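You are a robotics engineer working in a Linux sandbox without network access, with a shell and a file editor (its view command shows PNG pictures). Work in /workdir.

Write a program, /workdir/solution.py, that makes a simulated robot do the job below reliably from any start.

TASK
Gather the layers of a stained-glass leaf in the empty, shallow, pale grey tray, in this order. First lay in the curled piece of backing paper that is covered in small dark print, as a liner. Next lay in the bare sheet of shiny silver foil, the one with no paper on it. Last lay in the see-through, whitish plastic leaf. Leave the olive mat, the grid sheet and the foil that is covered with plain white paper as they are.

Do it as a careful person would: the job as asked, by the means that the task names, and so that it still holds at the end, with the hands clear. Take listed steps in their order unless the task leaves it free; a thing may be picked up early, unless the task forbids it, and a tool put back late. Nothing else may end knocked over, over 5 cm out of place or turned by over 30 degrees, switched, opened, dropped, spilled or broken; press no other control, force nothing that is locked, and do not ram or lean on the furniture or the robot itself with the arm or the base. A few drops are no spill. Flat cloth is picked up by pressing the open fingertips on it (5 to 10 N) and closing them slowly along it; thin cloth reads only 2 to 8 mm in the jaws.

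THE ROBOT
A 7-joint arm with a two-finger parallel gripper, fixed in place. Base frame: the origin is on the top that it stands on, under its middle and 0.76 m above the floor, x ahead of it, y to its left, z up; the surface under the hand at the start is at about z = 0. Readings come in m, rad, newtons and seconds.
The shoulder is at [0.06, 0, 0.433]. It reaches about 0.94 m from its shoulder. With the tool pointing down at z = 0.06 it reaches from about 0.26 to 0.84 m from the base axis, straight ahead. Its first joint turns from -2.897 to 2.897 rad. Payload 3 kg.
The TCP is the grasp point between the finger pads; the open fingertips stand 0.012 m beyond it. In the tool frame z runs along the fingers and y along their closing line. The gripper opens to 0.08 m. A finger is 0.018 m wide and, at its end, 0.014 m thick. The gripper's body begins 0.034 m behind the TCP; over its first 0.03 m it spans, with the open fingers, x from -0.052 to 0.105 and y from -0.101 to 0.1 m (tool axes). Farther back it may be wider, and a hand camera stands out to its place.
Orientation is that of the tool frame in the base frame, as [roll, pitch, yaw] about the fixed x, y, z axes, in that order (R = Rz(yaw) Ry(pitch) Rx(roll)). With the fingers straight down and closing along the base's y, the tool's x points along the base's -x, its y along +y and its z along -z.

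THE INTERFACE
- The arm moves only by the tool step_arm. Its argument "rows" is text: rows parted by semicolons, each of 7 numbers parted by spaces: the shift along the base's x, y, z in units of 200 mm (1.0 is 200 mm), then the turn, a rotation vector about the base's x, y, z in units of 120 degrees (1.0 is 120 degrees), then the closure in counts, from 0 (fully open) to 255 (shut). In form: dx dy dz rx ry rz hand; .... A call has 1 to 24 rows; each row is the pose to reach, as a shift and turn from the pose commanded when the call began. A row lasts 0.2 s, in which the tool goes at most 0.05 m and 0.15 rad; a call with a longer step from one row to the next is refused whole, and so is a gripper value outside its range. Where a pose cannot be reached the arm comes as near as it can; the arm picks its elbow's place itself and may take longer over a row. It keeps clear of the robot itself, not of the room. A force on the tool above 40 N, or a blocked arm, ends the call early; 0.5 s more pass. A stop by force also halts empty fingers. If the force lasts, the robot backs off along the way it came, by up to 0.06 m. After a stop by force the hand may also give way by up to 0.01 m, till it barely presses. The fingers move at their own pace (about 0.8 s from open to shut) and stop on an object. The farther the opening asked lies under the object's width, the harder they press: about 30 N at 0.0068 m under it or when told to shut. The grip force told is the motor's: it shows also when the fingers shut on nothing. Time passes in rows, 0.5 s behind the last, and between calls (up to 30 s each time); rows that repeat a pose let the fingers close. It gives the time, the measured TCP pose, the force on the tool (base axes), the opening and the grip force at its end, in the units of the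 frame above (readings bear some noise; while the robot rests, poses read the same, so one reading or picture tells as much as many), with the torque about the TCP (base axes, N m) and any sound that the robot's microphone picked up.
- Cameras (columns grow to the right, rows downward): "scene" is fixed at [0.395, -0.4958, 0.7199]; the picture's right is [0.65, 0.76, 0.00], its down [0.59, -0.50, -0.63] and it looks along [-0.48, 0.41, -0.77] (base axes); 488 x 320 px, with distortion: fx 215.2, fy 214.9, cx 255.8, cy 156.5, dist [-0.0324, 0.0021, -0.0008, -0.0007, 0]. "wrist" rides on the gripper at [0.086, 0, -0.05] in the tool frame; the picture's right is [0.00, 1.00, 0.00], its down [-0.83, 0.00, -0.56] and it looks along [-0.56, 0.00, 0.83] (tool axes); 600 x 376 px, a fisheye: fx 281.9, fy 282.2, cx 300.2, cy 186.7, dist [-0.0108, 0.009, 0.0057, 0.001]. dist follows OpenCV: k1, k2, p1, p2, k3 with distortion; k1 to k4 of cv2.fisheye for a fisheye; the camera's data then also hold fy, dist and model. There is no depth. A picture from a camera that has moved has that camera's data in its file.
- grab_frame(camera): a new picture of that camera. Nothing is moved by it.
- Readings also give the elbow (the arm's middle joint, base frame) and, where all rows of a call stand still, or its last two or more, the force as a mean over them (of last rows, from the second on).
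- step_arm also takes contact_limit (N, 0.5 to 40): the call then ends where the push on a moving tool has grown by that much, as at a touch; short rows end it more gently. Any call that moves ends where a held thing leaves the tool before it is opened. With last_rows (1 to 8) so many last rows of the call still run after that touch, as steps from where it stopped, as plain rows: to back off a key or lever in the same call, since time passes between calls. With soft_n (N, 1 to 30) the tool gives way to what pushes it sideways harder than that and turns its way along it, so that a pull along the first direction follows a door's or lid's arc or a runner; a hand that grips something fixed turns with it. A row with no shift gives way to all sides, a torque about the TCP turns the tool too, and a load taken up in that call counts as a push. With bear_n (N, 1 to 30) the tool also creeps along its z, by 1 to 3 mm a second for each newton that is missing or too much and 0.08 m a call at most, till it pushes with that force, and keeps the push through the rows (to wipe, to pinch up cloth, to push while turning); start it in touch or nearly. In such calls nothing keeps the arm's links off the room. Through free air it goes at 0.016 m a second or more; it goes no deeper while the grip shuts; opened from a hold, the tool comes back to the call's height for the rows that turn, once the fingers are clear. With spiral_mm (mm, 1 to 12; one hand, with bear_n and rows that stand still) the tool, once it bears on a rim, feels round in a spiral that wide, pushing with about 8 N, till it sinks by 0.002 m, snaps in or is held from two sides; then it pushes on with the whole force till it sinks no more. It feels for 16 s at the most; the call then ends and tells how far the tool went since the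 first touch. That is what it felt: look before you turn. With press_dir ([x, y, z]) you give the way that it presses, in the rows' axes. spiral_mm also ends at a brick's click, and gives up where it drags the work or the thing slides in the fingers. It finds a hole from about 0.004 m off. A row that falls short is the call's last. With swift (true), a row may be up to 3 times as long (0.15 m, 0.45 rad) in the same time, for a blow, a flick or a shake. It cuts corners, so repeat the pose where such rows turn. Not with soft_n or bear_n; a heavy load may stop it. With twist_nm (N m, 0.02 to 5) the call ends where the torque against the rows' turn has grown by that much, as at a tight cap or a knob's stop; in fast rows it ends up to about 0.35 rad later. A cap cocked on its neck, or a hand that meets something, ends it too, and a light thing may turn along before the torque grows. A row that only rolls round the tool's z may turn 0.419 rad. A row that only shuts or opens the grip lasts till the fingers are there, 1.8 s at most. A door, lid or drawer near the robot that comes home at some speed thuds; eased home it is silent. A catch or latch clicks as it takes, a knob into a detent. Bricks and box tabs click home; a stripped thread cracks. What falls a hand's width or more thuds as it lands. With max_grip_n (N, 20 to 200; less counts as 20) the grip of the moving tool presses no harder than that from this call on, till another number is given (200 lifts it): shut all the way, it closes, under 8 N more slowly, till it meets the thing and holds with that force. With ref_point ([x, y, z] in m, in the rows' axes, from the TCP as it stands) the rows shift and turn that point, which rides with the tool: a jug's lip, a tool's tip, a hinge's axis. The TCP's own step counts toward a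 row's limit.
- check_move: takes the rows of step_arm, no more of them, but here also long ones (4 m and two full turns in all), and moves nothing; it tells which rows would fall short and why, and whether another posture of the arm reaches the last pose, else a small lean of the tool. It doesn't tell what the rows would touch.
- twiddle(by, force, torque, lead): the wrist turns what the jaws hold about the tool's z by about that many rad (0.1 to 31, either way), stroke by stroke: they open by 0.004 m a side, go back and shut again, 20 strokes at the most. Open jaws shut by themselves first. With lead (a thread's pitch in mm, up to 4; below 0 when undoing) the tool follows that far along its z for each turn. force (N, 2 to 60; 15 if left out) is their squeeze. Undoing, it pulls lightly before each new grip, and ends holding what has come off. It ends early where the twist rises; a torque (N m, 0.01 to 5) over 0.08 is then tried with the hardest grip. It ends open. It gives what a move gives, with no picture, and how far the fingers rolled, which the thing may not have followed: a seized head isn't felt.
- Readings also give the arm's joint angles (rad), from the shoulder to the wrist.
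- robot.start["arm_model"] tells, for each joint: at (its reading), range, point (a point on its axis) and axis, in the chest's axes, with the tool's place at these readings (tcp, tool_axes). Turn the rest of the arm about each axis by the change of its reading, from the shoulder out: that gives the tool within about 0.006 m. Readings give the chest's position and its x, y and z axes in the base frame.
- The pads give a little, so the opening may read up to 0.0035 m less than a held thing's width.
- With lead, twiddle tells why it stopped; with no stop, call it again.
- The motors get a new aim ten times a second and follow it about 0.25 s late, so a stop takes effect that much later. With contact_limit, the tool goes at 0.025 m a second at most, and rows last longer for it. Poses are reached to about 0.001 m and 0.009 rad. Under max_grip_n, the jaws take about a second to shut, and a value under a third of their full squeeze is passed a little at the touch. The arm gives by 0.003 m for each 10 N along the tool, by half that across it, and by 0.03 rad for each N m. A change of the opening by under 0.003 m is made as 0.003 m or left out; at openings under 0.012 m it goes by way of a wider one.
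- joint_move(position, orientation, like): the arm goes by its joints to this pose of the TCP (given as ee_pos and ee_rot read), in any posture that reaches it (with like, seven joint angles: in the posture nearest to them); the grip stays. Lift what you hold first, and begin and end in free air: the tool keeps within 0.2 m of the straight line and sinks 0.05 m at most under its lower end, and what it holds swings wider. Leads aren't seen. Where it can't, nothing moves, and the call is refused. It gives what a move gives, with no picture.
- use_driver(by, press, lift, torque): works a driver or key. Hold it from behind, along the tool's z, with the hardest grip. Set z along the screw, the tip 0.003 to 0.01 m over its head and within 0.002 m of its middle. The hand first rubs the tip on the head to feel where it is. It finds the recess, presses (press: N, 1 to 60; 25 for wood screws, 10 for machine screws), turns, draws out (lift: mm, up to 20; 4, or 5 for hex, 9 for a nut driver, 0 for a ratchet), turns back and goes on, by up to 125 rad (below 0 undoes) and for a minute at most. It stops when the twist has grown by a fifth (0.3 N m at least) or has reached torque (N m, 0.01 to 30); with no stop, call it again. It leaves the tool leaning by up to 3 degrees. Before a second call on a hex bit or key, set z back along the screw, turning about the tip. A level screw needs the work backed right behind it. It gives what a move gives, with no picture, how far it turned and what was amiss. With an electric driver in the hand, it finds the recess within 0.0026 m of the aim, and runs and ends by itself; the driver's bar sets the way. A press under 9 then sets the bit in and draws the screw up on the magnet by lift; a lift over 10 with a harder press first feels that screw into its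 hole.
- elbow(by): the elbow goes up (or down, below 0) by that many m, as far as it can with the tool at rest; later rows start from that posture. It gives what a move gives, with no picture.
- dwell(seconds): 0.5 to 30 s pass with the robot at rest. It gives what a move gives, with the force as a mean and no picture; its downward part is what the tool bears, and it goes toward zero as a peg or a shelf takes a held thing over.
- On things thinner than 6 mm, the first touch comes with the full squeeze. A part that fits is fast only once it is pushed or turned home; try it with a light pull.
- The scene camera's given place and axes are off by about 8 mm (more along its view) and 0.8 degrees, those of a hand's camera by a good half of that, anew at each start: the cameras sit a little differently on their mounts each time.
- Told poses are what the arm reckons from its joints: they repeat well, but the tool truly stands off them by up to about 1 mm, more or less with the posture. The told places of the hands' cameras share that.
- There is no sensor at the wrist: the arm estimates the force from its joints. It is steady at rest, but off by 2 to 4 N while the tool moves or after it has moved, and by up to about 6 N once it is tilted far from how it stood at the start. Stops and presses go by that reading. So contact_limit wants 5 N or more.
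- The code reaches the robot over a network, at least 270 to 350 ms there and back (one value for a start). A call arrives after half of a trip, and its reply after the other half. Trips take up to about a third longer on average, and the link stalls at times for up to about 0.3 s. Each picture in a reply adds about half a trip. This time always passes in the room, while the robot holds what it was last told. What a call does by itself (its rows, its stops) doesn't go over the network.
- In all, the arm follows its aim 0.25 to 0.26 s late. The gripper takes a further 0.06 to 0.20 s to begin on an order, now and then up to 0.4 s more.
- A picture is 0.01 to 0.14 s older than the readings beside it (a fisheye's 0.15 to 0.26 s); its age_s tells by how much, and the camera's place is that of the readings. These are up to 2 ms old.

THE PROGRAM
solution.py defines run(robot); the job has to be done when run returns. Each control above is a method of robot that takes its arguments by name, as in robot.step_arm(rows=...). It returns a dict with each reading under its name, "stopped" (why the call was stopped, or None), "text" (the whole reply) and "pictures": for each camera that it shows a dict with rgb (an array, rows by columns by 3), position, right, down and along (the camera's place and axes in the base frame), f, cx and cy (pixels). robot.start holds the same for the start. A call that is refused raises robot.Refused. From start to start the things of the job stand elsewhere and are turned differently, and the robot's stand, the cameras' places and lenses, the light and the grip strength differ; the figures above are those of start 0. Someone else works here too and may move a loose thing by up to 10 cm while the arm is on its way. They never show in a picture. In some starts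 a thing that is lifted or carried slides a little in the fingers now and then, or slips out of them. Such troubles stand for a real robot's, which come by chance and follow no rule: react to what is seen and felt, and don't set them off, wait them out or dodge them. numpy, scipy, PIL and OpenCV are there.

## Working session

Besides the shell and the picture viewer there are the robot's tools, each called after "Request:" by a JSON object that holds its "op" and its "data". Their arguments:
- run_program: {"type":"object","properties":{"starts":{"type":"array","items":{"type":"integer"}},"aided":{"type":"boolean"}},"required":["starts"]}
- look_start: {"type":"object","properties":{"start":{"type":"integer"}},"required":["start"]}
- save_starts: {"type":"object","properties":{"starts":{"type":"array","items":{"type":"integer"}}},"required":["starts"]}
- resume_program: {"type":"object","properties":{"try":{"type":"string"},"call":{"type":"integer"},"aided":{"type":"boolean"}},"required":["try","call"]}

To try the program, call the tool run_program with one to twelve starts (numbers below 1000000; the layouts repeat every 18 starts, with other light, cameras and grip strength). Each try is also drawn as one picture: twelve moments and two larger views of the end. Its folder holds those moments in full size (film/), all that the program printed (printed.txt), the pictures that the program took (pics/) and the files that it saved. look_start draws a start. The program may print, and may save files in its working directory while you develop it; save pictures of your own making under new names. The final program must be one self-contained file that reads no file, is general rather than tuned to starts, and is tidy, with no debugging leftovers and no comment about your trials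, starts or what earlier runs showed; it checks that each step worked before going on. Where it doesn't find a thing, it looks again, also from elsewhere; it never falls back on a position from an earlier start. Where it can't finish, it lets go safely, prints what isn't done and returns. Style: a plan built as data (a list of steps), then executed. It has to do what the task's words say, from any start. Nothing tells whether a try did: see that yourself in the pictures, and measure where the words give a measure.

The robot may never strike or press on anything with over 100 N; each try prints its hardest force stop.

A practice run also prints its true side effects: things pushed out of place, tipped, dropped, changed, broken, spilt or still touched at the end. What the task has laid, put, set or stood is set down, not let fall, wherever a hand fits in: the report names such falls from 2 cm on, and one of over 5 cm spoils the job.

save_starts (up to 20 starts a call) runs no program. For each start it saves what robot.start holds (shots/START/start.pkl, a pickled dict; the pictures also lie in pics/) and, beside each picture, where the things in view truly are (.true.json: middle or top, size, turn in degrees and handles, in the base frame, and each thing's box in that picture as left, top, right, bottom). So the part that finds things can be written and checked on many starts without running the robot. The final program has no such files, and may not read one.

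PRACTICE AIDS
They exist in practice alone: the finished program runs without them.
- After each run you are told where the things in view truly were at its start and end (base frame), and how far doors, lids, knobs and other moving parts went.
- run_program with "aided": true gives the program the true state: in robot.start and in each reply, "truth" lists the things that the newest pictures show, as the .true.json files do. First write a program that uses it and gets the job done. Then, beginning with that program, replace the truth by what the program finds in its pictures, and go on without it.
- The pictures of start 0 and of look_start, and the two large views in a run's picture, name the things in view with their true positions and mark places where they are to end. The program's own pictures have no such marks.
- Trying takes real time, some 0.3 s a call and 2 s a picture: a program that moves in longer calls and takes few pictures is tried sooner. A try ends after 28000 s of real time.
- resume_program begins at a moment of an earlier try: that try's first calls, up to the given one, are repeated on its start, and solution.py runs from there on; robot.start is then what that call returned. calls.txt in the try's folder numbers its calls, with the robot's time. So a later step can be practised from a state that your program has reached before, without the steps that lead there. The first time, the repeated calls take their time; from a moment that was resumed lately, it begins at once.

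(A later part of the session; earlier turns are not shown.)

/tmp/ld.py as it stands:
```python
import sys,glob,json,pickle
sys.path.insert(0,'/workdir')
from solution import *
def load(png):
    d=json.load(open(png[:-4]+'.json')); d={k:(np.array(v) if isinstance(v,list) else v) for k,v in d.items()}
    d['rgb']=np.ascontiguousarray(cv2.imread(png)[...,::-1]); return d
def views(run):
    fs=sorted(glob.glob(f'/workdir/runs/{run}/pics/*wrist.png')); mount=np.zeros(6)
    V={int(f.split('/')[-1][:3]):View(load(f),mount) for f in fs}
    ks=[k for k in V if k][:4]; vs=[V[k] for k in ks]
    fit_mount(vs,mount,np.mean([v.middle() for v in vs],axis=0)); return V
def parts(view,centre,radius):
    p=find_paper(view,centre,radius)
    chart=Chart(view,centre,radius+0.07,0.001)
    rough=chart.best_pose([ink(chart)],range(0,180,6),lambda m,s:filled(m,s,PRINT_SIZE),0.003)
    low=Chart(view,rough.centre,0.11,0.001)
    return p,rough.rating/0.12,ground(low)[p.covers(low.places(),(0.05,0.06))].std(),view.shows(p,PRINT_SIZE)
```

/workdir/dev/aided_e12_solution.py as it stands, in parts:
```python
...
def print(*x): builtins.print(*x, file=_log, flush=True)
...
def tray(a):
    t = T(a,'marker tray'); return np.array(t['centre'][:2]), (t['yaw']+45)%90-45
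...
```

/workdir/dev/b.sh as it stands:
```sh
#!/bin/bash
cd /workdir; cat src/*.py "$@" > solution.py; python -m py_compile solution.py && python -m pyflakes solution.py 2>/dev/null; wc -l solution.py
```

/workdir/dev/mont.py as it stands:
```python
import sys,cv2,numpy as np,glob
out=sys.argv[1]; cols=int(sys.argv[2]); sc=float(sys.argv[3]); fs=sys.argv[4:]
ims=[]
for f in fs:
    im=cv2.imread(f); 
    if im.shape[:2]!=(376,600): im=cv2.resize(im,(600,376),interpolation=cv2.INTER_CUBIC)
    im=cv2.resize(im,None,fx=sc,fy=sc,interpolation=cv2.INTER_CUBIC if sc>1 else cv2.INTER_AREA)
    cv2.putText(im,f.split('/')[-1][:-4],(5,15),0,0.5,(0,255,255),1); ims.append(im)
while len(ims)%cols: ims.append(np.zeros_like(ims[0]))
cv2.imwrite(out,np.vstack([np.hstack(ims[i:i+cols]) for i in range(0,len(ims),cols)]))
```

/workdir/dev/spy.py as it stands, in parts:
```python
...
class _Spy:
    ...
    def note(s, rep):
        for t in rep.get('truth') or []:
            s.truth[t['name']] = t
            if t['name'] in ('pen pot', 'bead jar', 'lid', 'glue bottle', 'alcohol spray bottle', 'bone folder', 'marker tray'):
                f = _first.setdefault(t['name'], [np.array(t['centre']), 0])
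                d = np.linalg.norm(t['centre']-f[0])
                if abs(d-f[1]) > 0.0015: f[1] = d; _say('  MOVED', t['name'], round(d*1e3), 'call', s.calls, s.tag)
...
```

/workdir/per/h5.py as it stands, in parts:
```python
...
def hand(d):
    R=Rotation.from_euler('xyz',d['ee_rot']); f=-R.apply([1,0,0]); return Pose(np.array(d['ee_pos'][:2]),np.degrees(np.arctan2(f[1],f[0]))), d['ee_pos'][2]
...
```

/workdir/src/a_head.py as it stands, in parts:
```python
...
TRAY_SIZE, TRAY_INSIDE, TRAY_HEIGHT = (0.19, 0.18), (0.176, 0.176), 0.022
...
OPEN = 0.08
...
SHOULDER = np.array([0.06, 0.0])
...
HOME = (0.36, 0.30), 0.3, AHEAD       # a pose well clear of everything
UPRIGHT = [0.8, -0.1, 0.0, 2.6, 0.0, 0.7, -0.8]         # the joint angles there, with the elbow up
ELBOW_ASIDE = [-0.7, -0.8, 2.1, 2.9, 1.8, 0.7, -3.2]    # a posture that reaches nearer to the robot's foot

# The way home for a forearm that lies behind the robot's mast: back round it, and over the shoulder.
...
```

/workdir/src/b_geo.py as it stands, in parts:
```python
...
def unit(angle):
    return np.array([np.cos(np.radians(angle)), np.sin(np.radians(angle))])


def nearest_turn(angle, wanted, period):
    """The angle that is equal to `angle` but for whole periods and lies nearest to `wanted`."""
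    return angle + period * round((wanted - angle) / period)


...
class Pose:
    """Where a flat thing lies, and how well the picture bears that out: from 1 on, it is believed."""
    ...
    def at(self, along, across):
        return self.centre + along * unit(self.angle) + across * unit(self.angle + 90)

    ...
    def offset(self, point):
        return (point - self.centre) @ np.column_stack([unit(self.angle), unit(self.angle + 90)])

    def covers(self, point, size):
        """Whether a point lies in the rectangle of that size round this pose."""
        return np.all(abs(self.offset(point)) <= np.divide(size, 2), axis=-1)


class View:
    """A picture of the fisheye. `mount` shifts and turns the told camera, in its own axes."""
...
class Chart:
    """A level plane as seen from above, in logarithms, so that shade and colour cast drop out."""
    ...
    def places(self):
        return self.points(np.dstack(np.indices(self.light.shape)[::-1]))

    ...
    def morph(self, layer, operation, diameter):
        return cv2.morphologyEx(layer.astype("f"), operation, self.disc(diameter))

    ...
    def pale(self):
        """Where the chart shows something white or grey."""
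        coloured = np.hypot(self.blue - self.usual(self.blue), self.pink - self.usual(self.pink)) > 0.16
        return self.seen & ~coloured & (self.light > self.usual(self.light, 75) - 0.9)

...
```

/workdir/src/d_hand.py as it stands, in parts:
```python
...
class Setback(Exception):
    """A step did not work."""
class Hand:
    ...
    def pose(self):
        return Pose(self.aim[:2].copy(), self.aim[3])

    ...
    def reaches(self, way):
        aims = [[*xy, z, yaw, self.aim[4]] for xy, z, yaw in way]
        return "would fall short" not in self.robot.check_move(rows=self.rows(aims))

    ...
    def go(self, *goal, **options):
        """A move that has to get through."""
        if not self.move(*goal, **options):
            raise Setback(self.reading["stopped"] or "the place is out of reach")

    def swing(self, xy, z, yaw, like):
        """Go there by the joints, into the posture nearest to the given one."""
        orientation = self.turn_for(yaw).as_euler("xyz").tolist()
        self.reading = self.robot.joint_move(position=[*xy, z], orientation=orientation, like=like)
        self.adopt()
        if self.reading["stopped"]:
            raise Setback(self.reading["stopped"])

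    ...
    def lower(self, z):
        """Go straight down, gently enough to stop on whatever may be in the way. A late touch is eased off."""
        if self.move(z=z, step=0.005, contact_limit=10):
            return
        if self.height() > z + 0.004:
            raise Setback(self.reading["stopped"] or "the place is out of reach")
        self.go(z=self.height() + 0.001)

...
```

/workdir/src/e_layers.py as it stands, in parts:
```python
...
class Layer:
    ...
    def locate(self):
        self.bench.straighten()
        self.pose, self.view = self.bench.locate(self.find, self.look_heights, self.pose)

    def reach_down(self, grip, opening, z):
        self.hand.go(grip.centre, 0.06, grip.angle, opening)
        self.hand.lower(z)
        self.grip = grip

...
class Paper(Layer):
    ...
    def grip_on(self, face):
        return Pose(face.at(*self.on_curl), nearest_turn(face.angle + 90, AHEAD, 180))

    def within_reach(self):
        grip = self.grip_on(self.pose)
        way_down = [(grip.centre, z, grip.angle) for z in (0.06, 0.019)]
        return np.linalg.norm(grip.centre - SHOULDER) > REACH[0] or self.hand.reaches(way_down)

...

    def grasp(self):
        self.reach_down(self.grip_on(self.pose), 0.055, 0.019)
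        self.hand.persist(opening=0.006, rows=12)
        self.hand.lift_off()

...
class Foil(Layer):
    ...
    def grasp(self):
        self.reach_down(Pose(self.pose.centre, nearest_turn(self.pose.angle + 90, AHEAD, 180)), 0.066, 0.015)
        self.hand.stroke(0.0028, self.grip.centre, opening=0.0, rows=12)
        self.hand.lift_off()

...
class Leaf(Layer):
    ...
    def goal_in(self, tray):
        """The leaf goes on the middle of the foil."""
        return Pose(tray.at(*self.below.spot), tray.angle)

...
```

```bash
cd /workdir; grep -n "bring the paper" -A30 runs/057_start304/log.txt | cut -c1-200 | head -48; grep "bring\|pick" runs/057_start304/q.txt | head -18; grep -B4 -A2 MOVED runs/057_start202/log.txt | cut -c1-200
```

```text
21:== bring the paper within reach
22-  check would fall short: row 1, 2 (row 1: joint 4, 6 at its end (1 is at the shoulder); short by 0.035 m and 0.0 rad; no clear posture reaches the last pose from here; it does with the tool turned
23-  joint_move None [0.2473, 0.1532, 0.1198] [-0.71, -0.792, 2.028, 2.943, 1.827, 0.721, -3.175]
24-  check would fall short: row 1, 2 (row 1: the arm would meet the robot's body; short by 0.039 m and 0.489 rad; no clear posture reaches the last pose from here; it does with the tool turned by [0.
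25-  #23 t46 p[247.6,152.2,70.0] y157 r+0.1 F[0.3,-0.3,-0.5] w80.0 g0.1   print c[248,115,4] top11 o0.77 [[239,68,10],[307,69,1],[306,163,0],[237,162,10]]
26-  #24 t47 p[206.8,152.7,35.5] y157 r+0.1 F[0.6,-0.3,0.0] w80.0 g0.1   print c[248,115,4] top11 o0.77 [[239,68,10],[307,69,1],[306,163,0],[237,162,10]]
27-  #25 t49 p[207.0,153.2,18.2] y157 r+0.1 F[-1.4,-1.0,0.7] w80.0 g0.0 contact_limit   print c[248,115,4] top11 o0.77 [[239,68,10],[307,69,1],[306,163,1],[237,162,10]]
28-  #26 t51 p[242.5,146.3,17.8] y157 r+0.1 F[-1.1,-0.2,-1.9] w80.0 g0.0   print c[275,117,4] top11 o0.77 [[275,69,10],[342,83,1],[323,175,1],[256,161,10]]
29-  #27 t52 p[242.8,146.6,40.3] y157 r+0.1 F[-0.5,-0.4,-3.5] w80.0 g0.1   print c[275,117,4] top11 o0.77 [[275,69,10],[342,83,1],[323,175,1],[256,161,10]]
30-  #28 t55 p[243.1,147.0,156.0] y157 r+0.2 F[-1.6,-1.2,-1.8] w80.0 g0.0 SHORT  
31-  check every row is in reach
32-  joint_move None [0.36, 0.3003, 0.2995] [0.759, -0.15, 0.026, 2.627, 0.01, 0.663, -0.794]
33-  #34 pic x07_bring_paper p[328, 135, 181] w80.0
34-    find_paper [298, 121] a12 r1.81 | print c[275,117,4] top11 o0.77 [[275,69,10],[342,83,1],[323,175,1],[256,161,10]]
35-  #37 pic x08_bring_paper p[332, 126, 131] w80.0
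36-    find_paper [298, 122] a12 r1.80 | print c[275,117,4] top11 o0.77 [[275,69,10],[342,83,1],[323,175,1],[256,161,10]]
37-  check every row is in reach
38-== pick up the paper
39-  #39 t70 p[257.9,83.2,60.9] y102 r-0.1 F[0.3,0.3,-0.8] w55.2 g0.1   print c[275,117,4] top11 o0.77 [[275,69,10],[342,83,1],[323,175,1],[256,161,10]]
40-  #40 t72 p[258.8,83.8,43.4] y102 r+0.0 F[-0.4,-1.5,-0.6] w55.2 g0.0 contact_limit SHORT  print c[275,117,4] top11 o0.77 [[275,69,10],[342,83,1],[323,175,1],[256,161,10]]
41-!! SETBACK Setback('the place is out of reach')
42-== find the printed paper
43-  #44 t79 p[258.7,84.3,240.9] y102 r+0.0 F[0.3,-0.1,-0.8] w80.0 g0.0 SHORT  
44-  check would fall short: row 1 (row 1: joint 6, 7 at its end (1 is at the shoulder); short by 0.221 m and 0.175 rad; another posture of the arm reaches the last pose)
45-  check would fall short: row 1, 2, 3, 4, 5 (row 1: joint 5, 6 at its end (1 is at the shoulder); short by 0.342 m and 0.96 rad; another posture of the arm reaches the last pose)
46-  #47 t80 p[267.5,105.1,245.5] y101 r-0.1 F[-1.4,-1.5,0.0] w80.0 g0.1 SHORT  
47-  joint_move None [0.3594, 0.3001, 0.3001] [0.764, -0.15, 0.023, 2.625, 0.007, 0.67, -0.791]
48-  #51 pic x09_find_paper p[332, 128, 180] w80.0
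49-    find_paper [298, 122] a12 r1.84 | print c[275,117,4] top11 o0.77 [[275,69,10],[342,83,1],[323,175,1],[256,161,10]]
50-  #54 pic x10_find_paper p[332, 128, 130] w80.0
51-    find_paper [298, 121] a12 r1.79 | print c[275,117,4] top11 o0.77 [[275,69,10],[342,83,1],[323,175,1],[256,161,10]]
52:== bring the paper within reach
53-  check every row is in reach
54-== pick up the paper
55-  #56 t94 p[259.3,83.6,60.1] y102 r-0.5 F[-0.2,0.0,0.6] w55.2 g0.1   print c[275,117,4] top11 o0.77 [[275,69,10],[342,83,1],[323,175,1],[256,161,10]]
56-  #57 t96 p[259.5,83.7,46.8] y102 r+0.1 F[0.1,0.1,-0.6] w55.2 g0.0 contact_limit SHORT  print c[275,117,4] top11 o0.77 [[275,69,10],[342,83,1],[323,175,1],[256,161,10]]
57-!! SETBACK Setback('the place is out of reach')
58-== find the printed paper
59-  #61 t103 p[259.2,83.3,242.5] y102 r-0.2 F[0.1,-0.2,-1.0] w80.0 g0.0 SHORT  
60-  check would fall short: row 1 (row 1: joint 6, 7 at its end (1 is at the shoulder); short by 0.222 m and 0.192 rad; another posture of the arm reaches the last pose)
61-  check would fall short: row 1, 2, 3, 4, 5 (row 1: joint 5, 6 at its end (1 is at the shoulder); short by 0.343 m and 0.96 rad; another posture of the arm reaches the last pose)
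62-  #64 t104 p[267.7,104.6,245.8] y101 r-0.1 F[0.8,-1.8,-0.6] w80.0 g0.1 SHORT  
63-  joint_move None [0.3596, 0.2999, 0.3004] [0.778, -0.154, 0.009, 2.63, 0.003, 0.661, -0.785]
64-  #68 pic x11_find_paper p[332, 127, 180] w80.0
65-    find_paper [298, 122] a12 r1.75 | print c[275,117,4] top11 o0.77 [[275,69,10],[342,83,1],[323,175,1],[256,161,10]]
66-  #71 pic x12_find_paper p[332, 128, 130] w80.0
67-    find_paper [298, 122] a12 r1.75 | print c[275,117,4] top11 o0.77 [[275,69,10],[342,83,1],[323,175,1],[256,161,10]]
68:== bring the paper within reach
23 bring_paper [248, 152, 70] 157 [-0.86, -0.96, 2.25, 2.84, 2.04, 0.79, -3.27] [-0.08, 0.26, 0.57]
24 bring_paper [207, 153, 36] 157 [-0.83, -0.99, 2.43, 2.82, 2.23, 0.76, -3.26] [-0.1, 0.26, 0.55]
25 bring_paper [207, 153, 18] 157 [-0.85, -1.05, 2.47, 2.78, 2.27, 0.79, -3.27] [-0.1, 0.27, 0.53]
26 bring_paper [242, 146, 18] 157 [-0.93, -1.13, 2.41, 2.75, 2.22, 0.86, -3.32] [-0.08, 0.28, 0.51]
27 bring_paper [243, 147, 40] 157 [-0.9, -1.05, 2.35, 2.8, 2.15, 0.83, -3.31] [-0.08, 0.27, 0.54]
28 bring_paper [243, 147, 156] 157 [-0.57, -0.49, 1.78, 3.03, 1.56, 0.48, -3.07] [-0.03, 0.16, 0.7]
30 bring_paper [360, 300, 300] 90 [-0.6, -0.84, 1.41, 2.55, 1.0, 1.06, -1.5] [-0.08, 0.2, 0.65]
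32 bring_paper [327, 134, 181] 90 [0.6, -0.05, -0.14, 3.02, -0.05, 0.17, -1.07] [0.12, 0.03, 0.75]
33 bring_paper [328, 135, 181] 90 [0.59, -0.05, -0.14, 3.02, -0.06, 0.17, -1.06] [0.12, 0.03, 0.75]
35 bring_paper [332, 126, 131] 90 [0.47, 0.21, 0.01, 2.97, 0.15, -0.04, -1.24] [0.19, 0.07, 0.72]
36 bring_paper [332, 126, 131] 90 [0.48, 0.21, 0.0, 2.97, 0.15, -0.04, -1.24] [0.19, 0.07, 0.72]
39 pick_paper [258, 83, 61] 102 [0.11, 0.67, 0.33, 3.03, 0.38, -0.57, -1.73] [0.31, 0.06, 0.63]
40 pick_paper [259, 84, 43] 102 [0.35, 0.72, 0.06, 3.0, 0.07, -0.58, -1.45] [0.31, 0.1, 0.62]
41 pick_paper [259, 83, 106] 102 [-0.34, 0.61, 0.9, 3.03, 1.04, -0.55, -2.29] [0.29, -0.01, 0.66]
42 pick_paper [259, 84, 105] 102 [-0.34, 0.61, 0.89, 3.03, 1.05, -0.54, -2.29] [0.29, -0.01, 0.66]
43 pick_paper [259, 84, 105] 102 [-0.34, 0.61, 0.89, 3.03, 1.05, -0.54, -2.29] [0.29, -0.01, 0.66]
56 pick_paper [259, 84, 60] 102 [0.12, 0.67, 0.32, 3.03, 0.37, -0.58, -1.73] [0.31, 0.06, 0.63]
57 pick_paper [260, 84, 47] 102 [0.34, 0.7, 0.06, 3.01, 0.07, -0.57, -1.45] [0.31, 0.09, 0.62]
    fit_tray [197, 560] a176 r0.75 | tray[195, 565] 175.0
  #120 t213 p[198.2,588.5,45.6] y85 r+0.1 F[-1.9,1.2,1.6] w18.5 g1.4   aceta c[196,591,38] top52 o0.64 [[176,579,19],[196,560,52],[208,598,35],[197,622,30]]
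  #121 t214 p[198.2,588.2,37.2] y85 r+0.1 F[-1.4,1.4,1.1] w18.5 g1.4 contact_limit   aceta c[196,590,29] top43 o0.62 [[176,579,10],[196,560,43],[208,598,26],[197,622,21]]
  #122 t216 p[208.8,587.8,22.7] y85 r+0.1 F[-1.6,-0.3,1.1] w18.2 g1.1   aceta c[205,590,16] top29 o0.72 [[182,579,5],[207,559,29],[219,597,12],[204,622,11]]
  MOVED bead jar 8 call 123 lay_leaf
  MOVED lid 8 call 123 lay_leaf
  #123 t219 p[224.3,586.1,22.9] y85 r+0.1 F[-2.6,0.3,1.2] w50.0 g0.1   aceta c[204,587,10] top16 o1.0 [[172,577,7],[215,554,15],[231,595,6],[195,620,6]]
== see the leaf lie in the tray
```

```bash
cd /workdir; python3 - <<'E'
import pickle,glob,json,numpy as np
seen={}
for f in sorted(glob.glob('shots/*/pics/*.true.json')):
    n=int(f.split('/')[1]); T=json.load(open(f)); T=T if isinstance(T,list) else T.get('things',T)
    d=seen.setdefault(n%18,{})
    for t in T:
        if t['name'] in('marker tray','pen pot','bead jar','printed backing paper'): d[t['name']]=t
for k in sorted(seen):
    d=seen[k]
    if 'marker tray' not in d: continue
    pp=d['printed backing paper']['centre']; ox=pp[0]-0.298; oy=pp[1]-0.115
    t=d['marker tray']['centre']; print(k,'paper',pp[:2],'tray rel',round(t[0]-ox,3),round(t[1]-oy,3),d['marker tray']['yaw'])
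print({k:v for k,v in seen[0]['pen pot'].items()}); print(seen[0]['bead jar'])
for r in ('033_start214','033_start202','048_start202','056_start202','056_start304','057_start304','057_start202'):
    out=[]
    for f in sorted(glob.glob(f'runs/{r}/x*.pkl')):
        d=pickle.load(open(f,'rb'))
        for t in d['truth'] or []:
            if t['name']=='crinkled foil piece':
                c=np.array(t['own_corners']); e=c[1]-c[0]; v=(round(t['centre'][0]*1e3),round(t['centre'][1]*1e3),round(np.degrees(np.arctan2(e[1],e[0]))))
                if not out or out[-1][1]!=v: out.append((f.split('/')[-1][:-4],v))
    print(r,out)
E
```

```text
0 paper [0.298, 0.165] tray rel 0.209 0.469 175.0
1 paper [0.298, 0.115] tray rel 0.2 0.505 94.0
2 paper [0.298, 0.165] tray rel 0.224 0.514 -170.0
3 paper [0.298, 0.165] tray rel 0.207 0.477 -175.0
4 paper [0.248, 0.165] tray rel 0.245 0.515 175.0
5 paper [0.298, 0.165] tray rel 0.219 0.478 170.0
6 paper [0.298, 0.165] tray rel 0.232 0.469 9.0
7 paper [0.298, 0.165] tray rel 0.205 0.487 1.0
8 paper [0.298, 0.165] tray rel 0.204 0.486 96.0
9 paper [0.298, 0.165] tray rel 0.237 0.475 166.0
10 paper [0.298, 0.165] tray rel 0.243 0.478 -88.0
11 paper [0.298, 0.165] tray rel 0.225 0.475 102.0
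12 paper [0.298, 0.165] tray rel 0.236 0.483 -91.0
13 paper [0.298, 0.115] tray rel 0.215 0.506 80.0
14 paper [0.298, 0.115] tray rel 0.237 0.502 -101.0
15 paper [0.298, 0.165] tray rel 0.214 0.512 -85.0
16 paper [0.248, 0.115] tray rel 0.234 0.495 83.0
17 paper [0.298, 0.115] tray rel 0.243 0.524 -89.0
{'name': 'pen pot', 'centre': [0.05, 0.585, 0.049], 'size': [0.08, 0.08, 0.098], 'yaw': 0.0, 'tilt': 0, 'foot_top_z': [0.0, 0.098], 'box': [404, 89, 507, 195]}
{'name': 'bead jar', 'centre': [0.39, 0.59, 0.034], 'size': [0.054, 0.054, 0.068], 'yaw': 0.0, 'tilt': 0, 'foot_top_z': [0.0, 0.068], 'box': [380, 164, 436, 223]}
033_start214 [('x05_find_paper', (136, 134, 14)), ('x08_bring_paper', (138, 134, 18))]
033_start202 [('x05_find_paper', (136, 184, 14)), ('x07_low_bring_paper', (136, 183, 14)), ('x08_bring_paper', (142, 180, 22))]
048_start202 [('x05_find_paper', (136, 184, 14)), ('x07_bring_paper', (141, 181, 20))]
056_start202 [('x05_find_paper', (136, 184, 14)), ('x07_bring_paper', (137, 184, 17))]
056_start304 [('x09_pick_paper', (144, 130, 23))]
057_start304 []
057_start202 [('x05_find_paper', (136, 184, 14)), ('x07_bring_paper', (138, 183, 18))]
```

```bash
cd /workdir; python3 - <<'E'
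def sub(p,a,b):
    s=open(p).read(); assert s.count(a)==1,(p,a); open(p,'w').write(s.replace(a,b))
p='src/e_layers.py'; s=open(p).read()
a=s.index('    def within_reach(self):'); b=s.index('    def grasp(self):\n        self.reach_down(self.grip_on')
s=s[:a]+'''    def get_at_curl(self):
        """Take a posture that reaches the curl with some room to spare. Tells whether there is one."""
        grip = self.grip_on(self.pose)
        outward = grip.centre - SHOULDER
        if np.linalg.norm(outward) > NEAR_THE_FOOT:
            return True
        with suppress(self.bench.robot.Refused):
            self.hand.swing(self.hand.aim[:2], self.hand.aim[2], self.hand.aim[3], ELBOW_ASIDE)
        return self.hand.reaches([(SHOULDER + 0.97 * outward, z, grip.angle) for z in (0.06, 0.04, 0.019)])

    def draw_near(self):
        """Where the curl lies too near the robot, hook one finger behind it and draw the paper out."""
        for _ in range(3):
            if self.get_at_curl():
                return
            yaw = self.pose.angle + 158
            hook = Pose(self.pose.at(-0.078, 0.0) - OPEN / 2 * unit(yaw + 90), self.pose.angle)
            self.hand.go(hook.at(0.04, 0.0), 0.07, yaw, OPEN)
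            self.hand.go(hook.centre, 0.035, step=0.02)
            self.hand.lower(0.0195)
            self.hand.go(hook.at(0.036, -0.006), step=0.005)
            self.hand.go(z=0.04, step=0.01)
            self.locate()
        raise Setback("its curl stays out of reach")

'''+s[b:]
open(p,'w').write(s)
sub(p,'''        """The leaf goes on the middle of the foil."""
        return Pose(tray.at(*self.below.spot), tray.angle)''','''        """The leaf goes on the middle of the foil, allowing for the way it springs out as it is let go."""
        return Pose(tray.at(*self.below.spot + [0.0, 0.008]), tray.angle)''')
sub('src/a_head.py','''ELBOW_ASIDE = [-0.7, -0.8, 2.1, 2.9, 1.8, 0.7, -3.2]    # a posture that reaches nearer to the robot's foot
''','''NEAR_THE_FOOT = 0.245                 # nearer to the shoulder's axis, the table is reached in this posture:
ELBOW_ASIDE = [-1.0, -0.7, 2.0, 2.9, 1.7, 0.6, -2.2]
''')
sub('src/a_head.py','''-0.8]         # the joint''','''-0.8]     # the joint''')
sub('dev/spy.py',"'bone folder', 'marker tray')","'bone folder', 'marker tray', 'crinkled foil piece', 'silicone mat')")
E
dev/b.sh dev/spy.py
```

```text
1069 solution.py
```

Request:
{"op": "run_program", "data": {"starts": [304,202,307], "aided": true}}

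```text
start 304: the program ran to its end; ended at 240 s after 134 calls; force stops 0; side effects: none; picture: runs/058_start304/film.png
truly, at the start (base frame, m): printed backing paper middle [0.248, 0.115, 0.004], its own corners [[0.239, 0.068, 0.01], [0.307, 0.069, 0.001], [0.306, 0.163, 0.0], [0.237, 0.162, 0.01]], 77% lying open; marker tray middle [0.184, 0.495, 0.011], turned 83.0 degrees; flat foil piece middle [0.53, 0.05, 0.0], its own corners [[0.464, -0.005, 0.0], [0.603, 0.005, 0.0], [0.596, 0.105, 0.0], [0.457, 0.095, 0.0]], 100% lying open; uncolored acetate leaf middle [0.085, 0.352, 0.0], its own corners [[0.051, 0.343, 0.0], [0.095, 0.317, 0.0], [0.114, 0.36, 0.0], [0.077, 0.386, 0.0]], 100% lying open; card with a powdered leaf middle [0.535, 0.225, 0.0], its own corners [[0.585, 0.149, 0.0], [0.59, 0.297, 0.0], [0.485, 0.301, 0.0], [0.48, 0.153, 0.0]], 100% lying open; marker middle [0.425, 0.211, 0.007], turned -176.0 degrees; brush tip cap middle [0.407, 0.215, 0.007], turned 9.0 degrees; brush tip cap middle [0.428, 0.166, 0.007], turned -176.0 degrees; fine tip cap middle [0.42, 0.288, 0.007], turned -176.0 degrees; marker middle [0.399, 0.26, 0.007], turned 9.0 degrees; sponge middle [0.525, 0.385, 0.016]; marker middle [0.363, 0.258, 0.008], turned 176.0 degrees; brush tip cap middle [0.36, 0.213, 0.008], turned 176.0 degrees; heat tool switch middle [0.708, 0.279, 0.047], turned to -12.0 degrees (shut -12.0, open 12.0); fine tip cap middle [0.387, 0.336, 0.007], turned 9.0 degrees; marker middle [0.334, 0.224, 0.008], turned 5.0 degrees
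truly, at the end (base frame, m): printed backing paper middle [0.182, 0.481, 0.007], its own corners [[0.227, 0.449, 0.005], [0.232, 0.539, 0.004], [0.138, 0.544, 0.004], [0.138, 0.474, 0.004]], 77% lying open; marker tray middle [0.184, 0.495, 0.011], turned 83.0 degrees; flat foil piece middle [0.188, 0.519, 0.009], its own corners [[0.121, 0.476, 0.025], [0.251, 0.465, 0.018], [0.259, 0.564, 0.009], [0.124, 0.572, 0.012]], 100% lying open; uncolored acetate leaf middle [0.191, 0.521, 0.009], its own corners [[0.158, 0.513, 0.007], [0.198, 0.486, 0.013], [0.219, 0.527, 0.006], [0.185, 0.555, 0.009]], 100% lying open; lid middle [0.34, 0.54, 0.066], turned 0.0 degrees; bead jar middle [0.34, 0.54, 0.034], turned 0.0 degrees; bone folder middle [0.213, 0.34, 0.003], turned 8.0 degrees; pen pot middle [0.0, 0.535, 0.049], turned 0.0 degrees; alcohol spray bottle trigger middle [0.419, 0.54, 0.18], turned to -0.0 degrees (shut 0.0, open 20.0); fine tip cap middle [0.369, 0.335, 0.007], turned 176.0 degrees; alcohol spray bottle middle [0.45, 0.54, 0.112], turned 0.0 degrees; fine tip cap middle [0.347, 0.3, 0.008], turned 63.0 degrees; fine tip cap middle [0.387, 0.336, 0.007], turned 9.0 degrees; glue bottle middle [-0.1, 0.55, 0.088], turned 0.0 degrees; marker middle [0.363, 0.258, 0.008], turned 176.0 degrees; marker middle [0.333, 0.225, 0.008], turned 28.0 degrees
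truly, parts that move: heat tool switch turns from -12 (shut) to 12 (open) degrees: -12 at the start, -12 to -12 on the way, -12 at the end; alcohol spray bottle trigger turns from 0 (shut) to 20 (open) degrees: -0 at the start, -0 to -0 on the way, -0 at the end
The paper, the foil and the leaf lie in the tray.

start 202: the program ran to its end; ended at 264 s after 157 calls; force stops 0; side effects: none; picture: runs/058_start202/film.png
truly, at the start (base frame, m): printed backing paper middle [0.248, 0.165, 0.004], its own corners [[0.239, 0.118, 0.01], [0.307, 0.119, 0.001], [0.306, 0.213, 0.0], [0.237, 0.212, 0.01]], 77% lying open; marker tray middle [0.195, 0.565, 0.011], turned 175.0 degrees; flat foil piece middle [0.53, 0.1, 0.0], its own corners [[0.464, 0.045, 0.0], [0.603, 0.055, 0.0], [0.596, 0.155, 0.0], [0.457, 0.145, 0.0]], 100% lying open; uncolored acetate leaf middle [0.085, 0.402, 0.0], its own corners [[0.051, 0.393, 0.0], [0.095, 0.367, 0.0], [0.114, 0.41, 0.0], [0.077, 0.436, 0.0]], 100% lying open; alcohol spray bottle trigger middle [0.419, 0.59, 0.18], turned to -0.0 degrees (shut 0.0, open 20.0); lid middle [0.34, 0.59, 0.066], turned 0.0 degrees; bone folder middle [0.213, 0.39, 0.003], turned 8.0 degrees; fine tip cap middle [0.347, 0.35, 0.008], turned 28.0 degrees; fine tip cap middle [0.369, 0.385, 0.007], turned 176.0 degrees; fine tip cap middle [0.387, 0.386, 0.007], turned 9.0 degrees; marker middle [0.363, 0.308, 0.008], turned 176.0 degrees; marker middle [0.334, 0.274, 0.008], turned 5.0 degrees; bead jar middle [0.34, 0.59, 0.034], turned 0.0 degrees; marker middle [0.399, 0.31, 0.007], turned 9.0 degrees; alcohol spray bottle middle [0.45, 0.59, 0.112], turned 0.0 degrees; fine tip cap middle [0.42, 0.338,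 0.007], turned -176.0 degrees
truly, at the end (base frame, m): printed backing paper middle [0.13, 0.537, 0.007], its own corners [[0.178, 0.509, 0.006], [0.174, 0.599, 0.004], [0.08, 0.595, 0.004], [0.087, 0.527, 0.004]], 77% lying open; marker tray middle [0.143, 0.551, 0.011], turned 176.0 degrees; flat foil piece middle [0.133, 0.574, 0.009], its own corners [[0.069, 0.528, 0.022], [0.198, 0.522, 0.011], [0.202, 0.621, 0.008], [0.071, 0.625, 0.021]], 100% lying open; uncolored acetate leaf middle [0.143, 0.575, 0.009], its own corners [[0.109, 0.567, 0.008], [0.151, 0.54, 0.01], [0.172, 0.582, 0.006], [0.136, 0.609, 0.008]], 100% lying open; pen pot middle [-0.005, 0.585, 0.049], turned 0.0 degrees; lid middle [0.34, 0.59, 0.066], turned 0.0 degrees; bone folder middle [0.213, 0.39, 0.003], turned 8.0 degrees; bead jar middle [0.34, 0.59, 0.034], turned 0.0 degrees; glue bottle middle [-0.1, 0.6, 0.088], turned 0.0 degrees; alcohol spray bottle trigger middle [0.419, 0.59, 0.18], turned to -0.0 degrees (shut 0.0, open 20.0); fine tip cap middle [0.369, 0.385, 0.007], turned 176.0 degrees; fine tip cap middle [0.347, 0.35, 0.008], turned 80.0 degrees; fine tip cap middle [0.387, 0.386, 0.007], turned 9.0 degrees; alcohol spray bottle middle [0.45, 0.59, 0.112], turned 0.0 degrees; pencil middle [-0.12, 0.4, 0.004], turned 80.0 degrees; glue stick middle [-0.17, 0.61, 0.049], turned 0.0 degrees
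truly, parts that move: alcohol spray bottle trigger turns from 0 (shut) to 20 (open) degrees: -0 at the start, -0 to -0 on the way, -0 at the end
Could not lay the paper in: the tray does not show where it stood
Could not lay the leaf in: stopped in row 5: the force on the tool changed by as much as was asked; the commanded pose now lies on the row's line, as far along as the tool got
The paper, the foil and the leaf lie in the tray.

start 307: the program ran to its end; ended at 261 s after 153 calls; force stops 0; side effects: none; picture: runs/058_start307/film.png
truly, at the start (base frame, m): printed backing paper middle [0.298, 0.115, 0.004], its own corners [[0.289, 0.068, 0.01], [0.357, 0.069, 0.001], [0.356, 0.163, 0.0], [0.287, 0.162, 0.01]], 77% lying open; marker tray middle [0.2, 0.505, 0.011], turned 94.0 degrees; flat foil piece middle [0.58, 0.05, 0.0], its own corners [[0.514, -0.005, 0.0], [0.653, 0.005, 0.0], [0.646, 0.105, 0.0], [0.507, 0.095, 0.0]], 100% lying open; uncolored acetate leaf middle [0.135, 0.352, 0.0], its own corners [[0.101, 0.343, 0.0], [0.145, 0.317, 0.0], [0.164, 0.36, 0.0], [0.127, 0.386, 0.0]], 100% lying open; fine tip cap middle [0.47, 0.288, 0.007], turned -176.0 degrees; marker middle [0.449, 0.26, 0.007], turned 9.0 degrees; marker middle [0.475, 0.211, 0.007], turned -176.0 degrees; brush tip cap middle [0.457, 0.215, 0.007], turned 9.0 degrees; marker middle [0.413, 0.258, 0.008], turned 176.0 degrees; fine tip cap middle [0.437, 0.336, 0.007], turned 9.0 degrees; fine tip cap middle [0.419, 0.335, 0.007], turned 176.0 degrees; fine tip cap middle [0.397, 0.3, 0.008], turned 28.0 degrees; brush tip cap middle [0.41, 0.213, 0.008], turned 176.0 degrees; marker middle [0.384, 0.224, 0.008], turned 5.0 degrees;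 brush tip cap middle [0.478, 0.166, 0.007], turned -176.0 degrees; alcohol spray bottle trigger middle [0.469, 0.54, 0.18], turned to -0.0 degrees (shut 0.0, open 20.0)
truly, at the end (base frame, m): printed backing paper middle [0.196, 0.491, 0.007], its own corners [[0.246, 0.466, 0.005], [0.237, 0.555, 0.004], [0.143, 0.546, 0.004], [0.154, 0.477, 0.004]], 78% lying open; marker tray middle [0.2, 0.505, 0.011], turned 94.0 degrees; flat foil piece middle [0.188, 0.529, 0.012], its own corners [[0.132, 0.474, 0.01], [0.255, 0.511, 0.03], [0.211, 0.586, 0.009], [0.131, 0.571, 0.022]], 83% lying open; uncolored acetate leaf middle [0.154, 0.357, 0.008], its own corners [[0.122, 0.35, 0.0], [0.164, 0.323, 0.008], [0.178, 0.362, 0.0], [0.149, 0.391, 0.009]], 100% lying open; bone folder middle [0.263, 0.34, 0.003], turned 8.0 degrees; pen pot middle [0.044, 0.543, 0.049], turned 2.0 degrees; grid paper sheet middle [0.198, 0.15, 0.0], its own corners [[-0.018, 0.01, 0.0], [0.414, 0.01, 0.0], [0.414, 0.29, 0.0], [-0.018, 0.29, 0.0]], 100% lying open; white backing paper middle [0.191, 0.145, 0.003], its own corners [[0.13, 0.084, 0.001], [0.221, 0.13, 0.018], [0.257, 0.205, 0.007], [0.11, 0.172, 0.001]], 95% lying open; crinkled foil piece middle [0.186, 0.134, 0.002], its own corners [[0.131, 0.073, 0.0], [0.243, 0.1, 0.004], [0.239, 0.194, 0.004], [0.115, 0.166, 0.001]], 100% lying open; fine tip cap middle [0.397, 0.3, 0.008], turned -174.0 degrees; pencil middle [-0.07, 0.35, 0.004], turned 80.0 degrees; marker middle [0.384, 0.224, 0.008], turned -126.0 degrees; fine tip cap middle [0.419, 0.335, 0.007], turned 176.0 degrees; silicone mat middle [0.233, 0.117, 0.001], its own corners [[0.184, 0.024, 0.001], [0.326, 0.068, 0.001], [0.283, 0.21, 0.001], [0.14, 0.166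, 0.001]], 100% lying open; lid middle [0.39, 0.54, 0.066], turned 0.0 degrees; glue bottle middle [-0.05, 0.55, 0.088], turned 0.0 degrees
truly, parts that move: alcohol spray bottle trigger turns from 0 (shut) to 20 (open) degrees: -0 at the start, -0 to -0 on the way, -0 at the end
Could not lay the leaf in: stopped in row 2: the force on the tool changed by as much as was asked; the commanded pose now lies on the row's line, as far along as the tool got
Could not lay the leaf in: stopped in row 3: the force on the tool changed by as much as was asked; the commanded pose now lies on the row's line, as far along as the tool got
Could not lay the leaf in: stopped in row 3: the force on the tool changed by as much as was asked; the commanded pose now lies on the row's line, as far along as the tool got
Could not lay the leaf in: stopped in row 3: the force on the tool changed by as much as was asked; the commanded pose now lies on the row's line, as far along as the tool got
Could not lay the leaf in: stopped in row 3: the force on the tool changed by as much as was asked; the commanded pose now lies on the row's line, as far along as the tool got
Could not lay the leaf in: stopped in row 3: the force on the tool changed by as much as was asked; the commanded pose now lies on the row's line, as far along as the tool got
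Not done: lay the leaf in; see the leaf lie in the tray
```

```bash
cd /workdir; for s in 307 202 304; do echo == $s; grep -h -B1 "MOVED" runs/058_start$s/log.txt | cut -c1-130 | grep -v "^--" | head -16; done; grep -n "bring the paper" -A8 runs/058_start307/log.txt | cut -c1-150 | head -12; python3 dev/mont.py /tmp/m.png 2 1.0 runs/058_start307/x*see_foil.png runs/058_start202/x*see_foil.png $(ls runs/058_start307/x*carry_leaf.png | head -1) runs/057_start202/x*see_foil.png
```

```text
== 307
  #119 t215 p[175.7,527.5,64.7] y94 r-0.3 F[-2.3,-2.4,-0.5] w16.7 g0.5   aceta c[174,528,55] top72 o0.45 [[167,531,26],[179,495,57
  MOVED pen pot 2 call 120 lay_leaf
== lay the leaf in
  MOVED pen pot 5 call 127 lay_leaf
== lay the leaf in
  MOVED pen pot 7 call 135 lay_leaf
  #143 t243 p[175.1,527.2,65.1] y94 r-0.6 F[-3.2,0.5,0.8] w16.7 g0.7   aceta c[173,528,55] top73 o0.45 [[166,531,26],[179,495,58],
  MOVED pen pot 9 call 144 lay_leaf
== 202
== lay the paper in
  MOVED marker tray 54 call 50 lay_paper
  #136 t237 p[136.9,574.1,64.3] y86 r+0.0 F[-0.6,-0.9,0.3] w18.0 g2.7   aceta c[135,577,58] top71 o0.55 [[125,567,33],[135,545,69]
  MOVED pen pot 2 call 137 lay_leaf
  #144 t246 p[136.1,572.9,64.8] y86 r-0.4 F[-1.0,0.2,0.1] w18.0 g2.2   aceta c[134,576,58] top72 o0.56 [[124,566,34],[133,544,69],
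  MOVED pen pot 4 call 145 lay_leaf
== 304
  #24 t50 p[206.1,153.3,19.5] y157 r-0.1 F[0.3,0.2,1.3] w80.0 g0.0 contact_limit   print c[248,115,4] top11 o0.77 [[239,68,10],[30
  MOVED crinkled foil piece 7 call 25 bring_paper
21:== bring the paper within reach
22-  joint_move None [0.3383, 0.1123, 0.1299] [-1.159, -0.77, 1.991, 2.813, 1.625, 0.691, -2.244]
23-  check every row is in reach
24-== pick up the paper
25-  #22 t46 p[273.1,86.0,60.0] y90 r-0.2 F[-2.2,0.6,0.7] w55.0 g0.1   print c[298,115,4] top11 o0.77 [[289,68,10],[357,69,1],[356,163,0],[287,162,10]
26-  #23 t49 p[272.8,86.2,19.1] y90 r-0.1 F[-3.4,-0.3,1.9] w55.0 g0.0 contact_limit   print c[298,115,4] top11 o0.77 [[289,68,10],[357,69,1],[356,163,
27-  #24 t57 p[272.8,86.2,18.9] y90 r-0.1 F[-3.5,-0.1,1.8] w5.5 g0.1   print c[312,116,7] top24 o0.78 [[276,68,9],[375,72,1],[371,166,1],[303,153,5]]
28-  #25 t59 p[273.0,86.1,32.2] y90 r-0.1 F[-3.2,1.5,-3.0] w5.5 g0.2   print c[311,116,17] top38 o0.77 [[276,68,22],[374,72,4],[369,166,1],[303,153,18
29-  #28 pic x07_pick_paper p[293, 87, 105] w5.5
```

View /tmp/m.png

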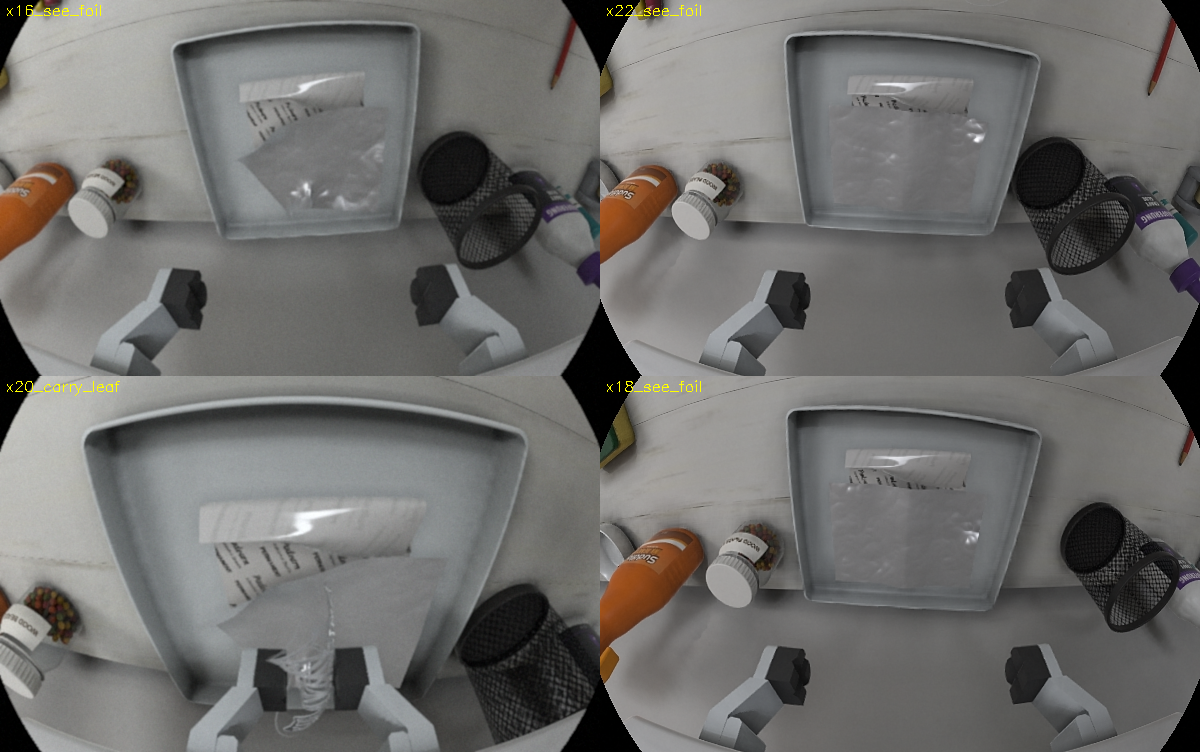

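```bash
cd /workdir; dev/b.sh; cat > /tmp/t3.py <<'E'
from ld import *
def neighbours(view, tray):
    chart = Chart(view, tray.centre, 0.25, TRAY_HEIGHT / 2, 0.002)
    things = chart.morph(chart.seen & ~chart.pale(), cv2.MORPH_OPEN, 0.008) > 0
    return chart.places()[things & ~tray.covers(chart.places(), TRAY_SIZE)]
E=[]
for f in sorted(glob.glob('/workdir/runs/0[2-9]*/x*_see_[pf]*.pkl')):
    d=pickle.load(open(f,'rb'))
    if 'mount' not in d or not d['truth'] or d['ee_pos'][2]>0.2: continue
    T={t['name']:t for t in d['truth']}
    if not all(k in T for k in ('marker tray','pen pot','bead jar')): continue
    tray=Pose(np.array(T['marker tray']['centre'][:2]),nearest_turn(T['marker tray']['yaw'],90,90))
    v=View(d['pic'],d['mount']); goal=Pose(tray.at(0.02,0),tray.angle)
    along,across=goal.offset(neighbours(v,tray)).T; across=across[abs(along)<0.04]
    hi,lo=across[across>0].min(initial=1),across[across<0].max(initial=-1)
    def edge(n,r,s):
        a,c=goal.offset(np.array(T[n]['centre'][:2])); e=max(abs(a)-0.04,0)
        return c-s*np.sqrt(max(r*r-e*e,0)) if e<r else s
    E.append((f[14:-4],hi,edge('pen pot',0.04,1),lo,edge('bead jar',0.027,-1)))
A=np.array([e[1:] for e in E])*1e3; print(len(A))
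print('pot err',np.percentile(A[:,0]-A[:,1],[0,5,25,50,75,95,100]).round(1)); print('jar err',np.percentile(-(A[:,2]-A[:,3]),[0,5,25,50,75,95,100]).round(1))
for e,a in zip(E,A):
    if abs(a[0]-a[1]+6)>10 or abs(a[2]-a[3]-3)>12: print(e[0],a.round())
E
cd /tmp; python3 t3.py | head -40
```

```text
999 solution.py
69
pot err [-13.5 -12.5  -8.9  -7.   -5.7  -4.2  -3.7]
jar err [-6.  -5.  -1.2 -0.1  1.6  3.   3. ]
```

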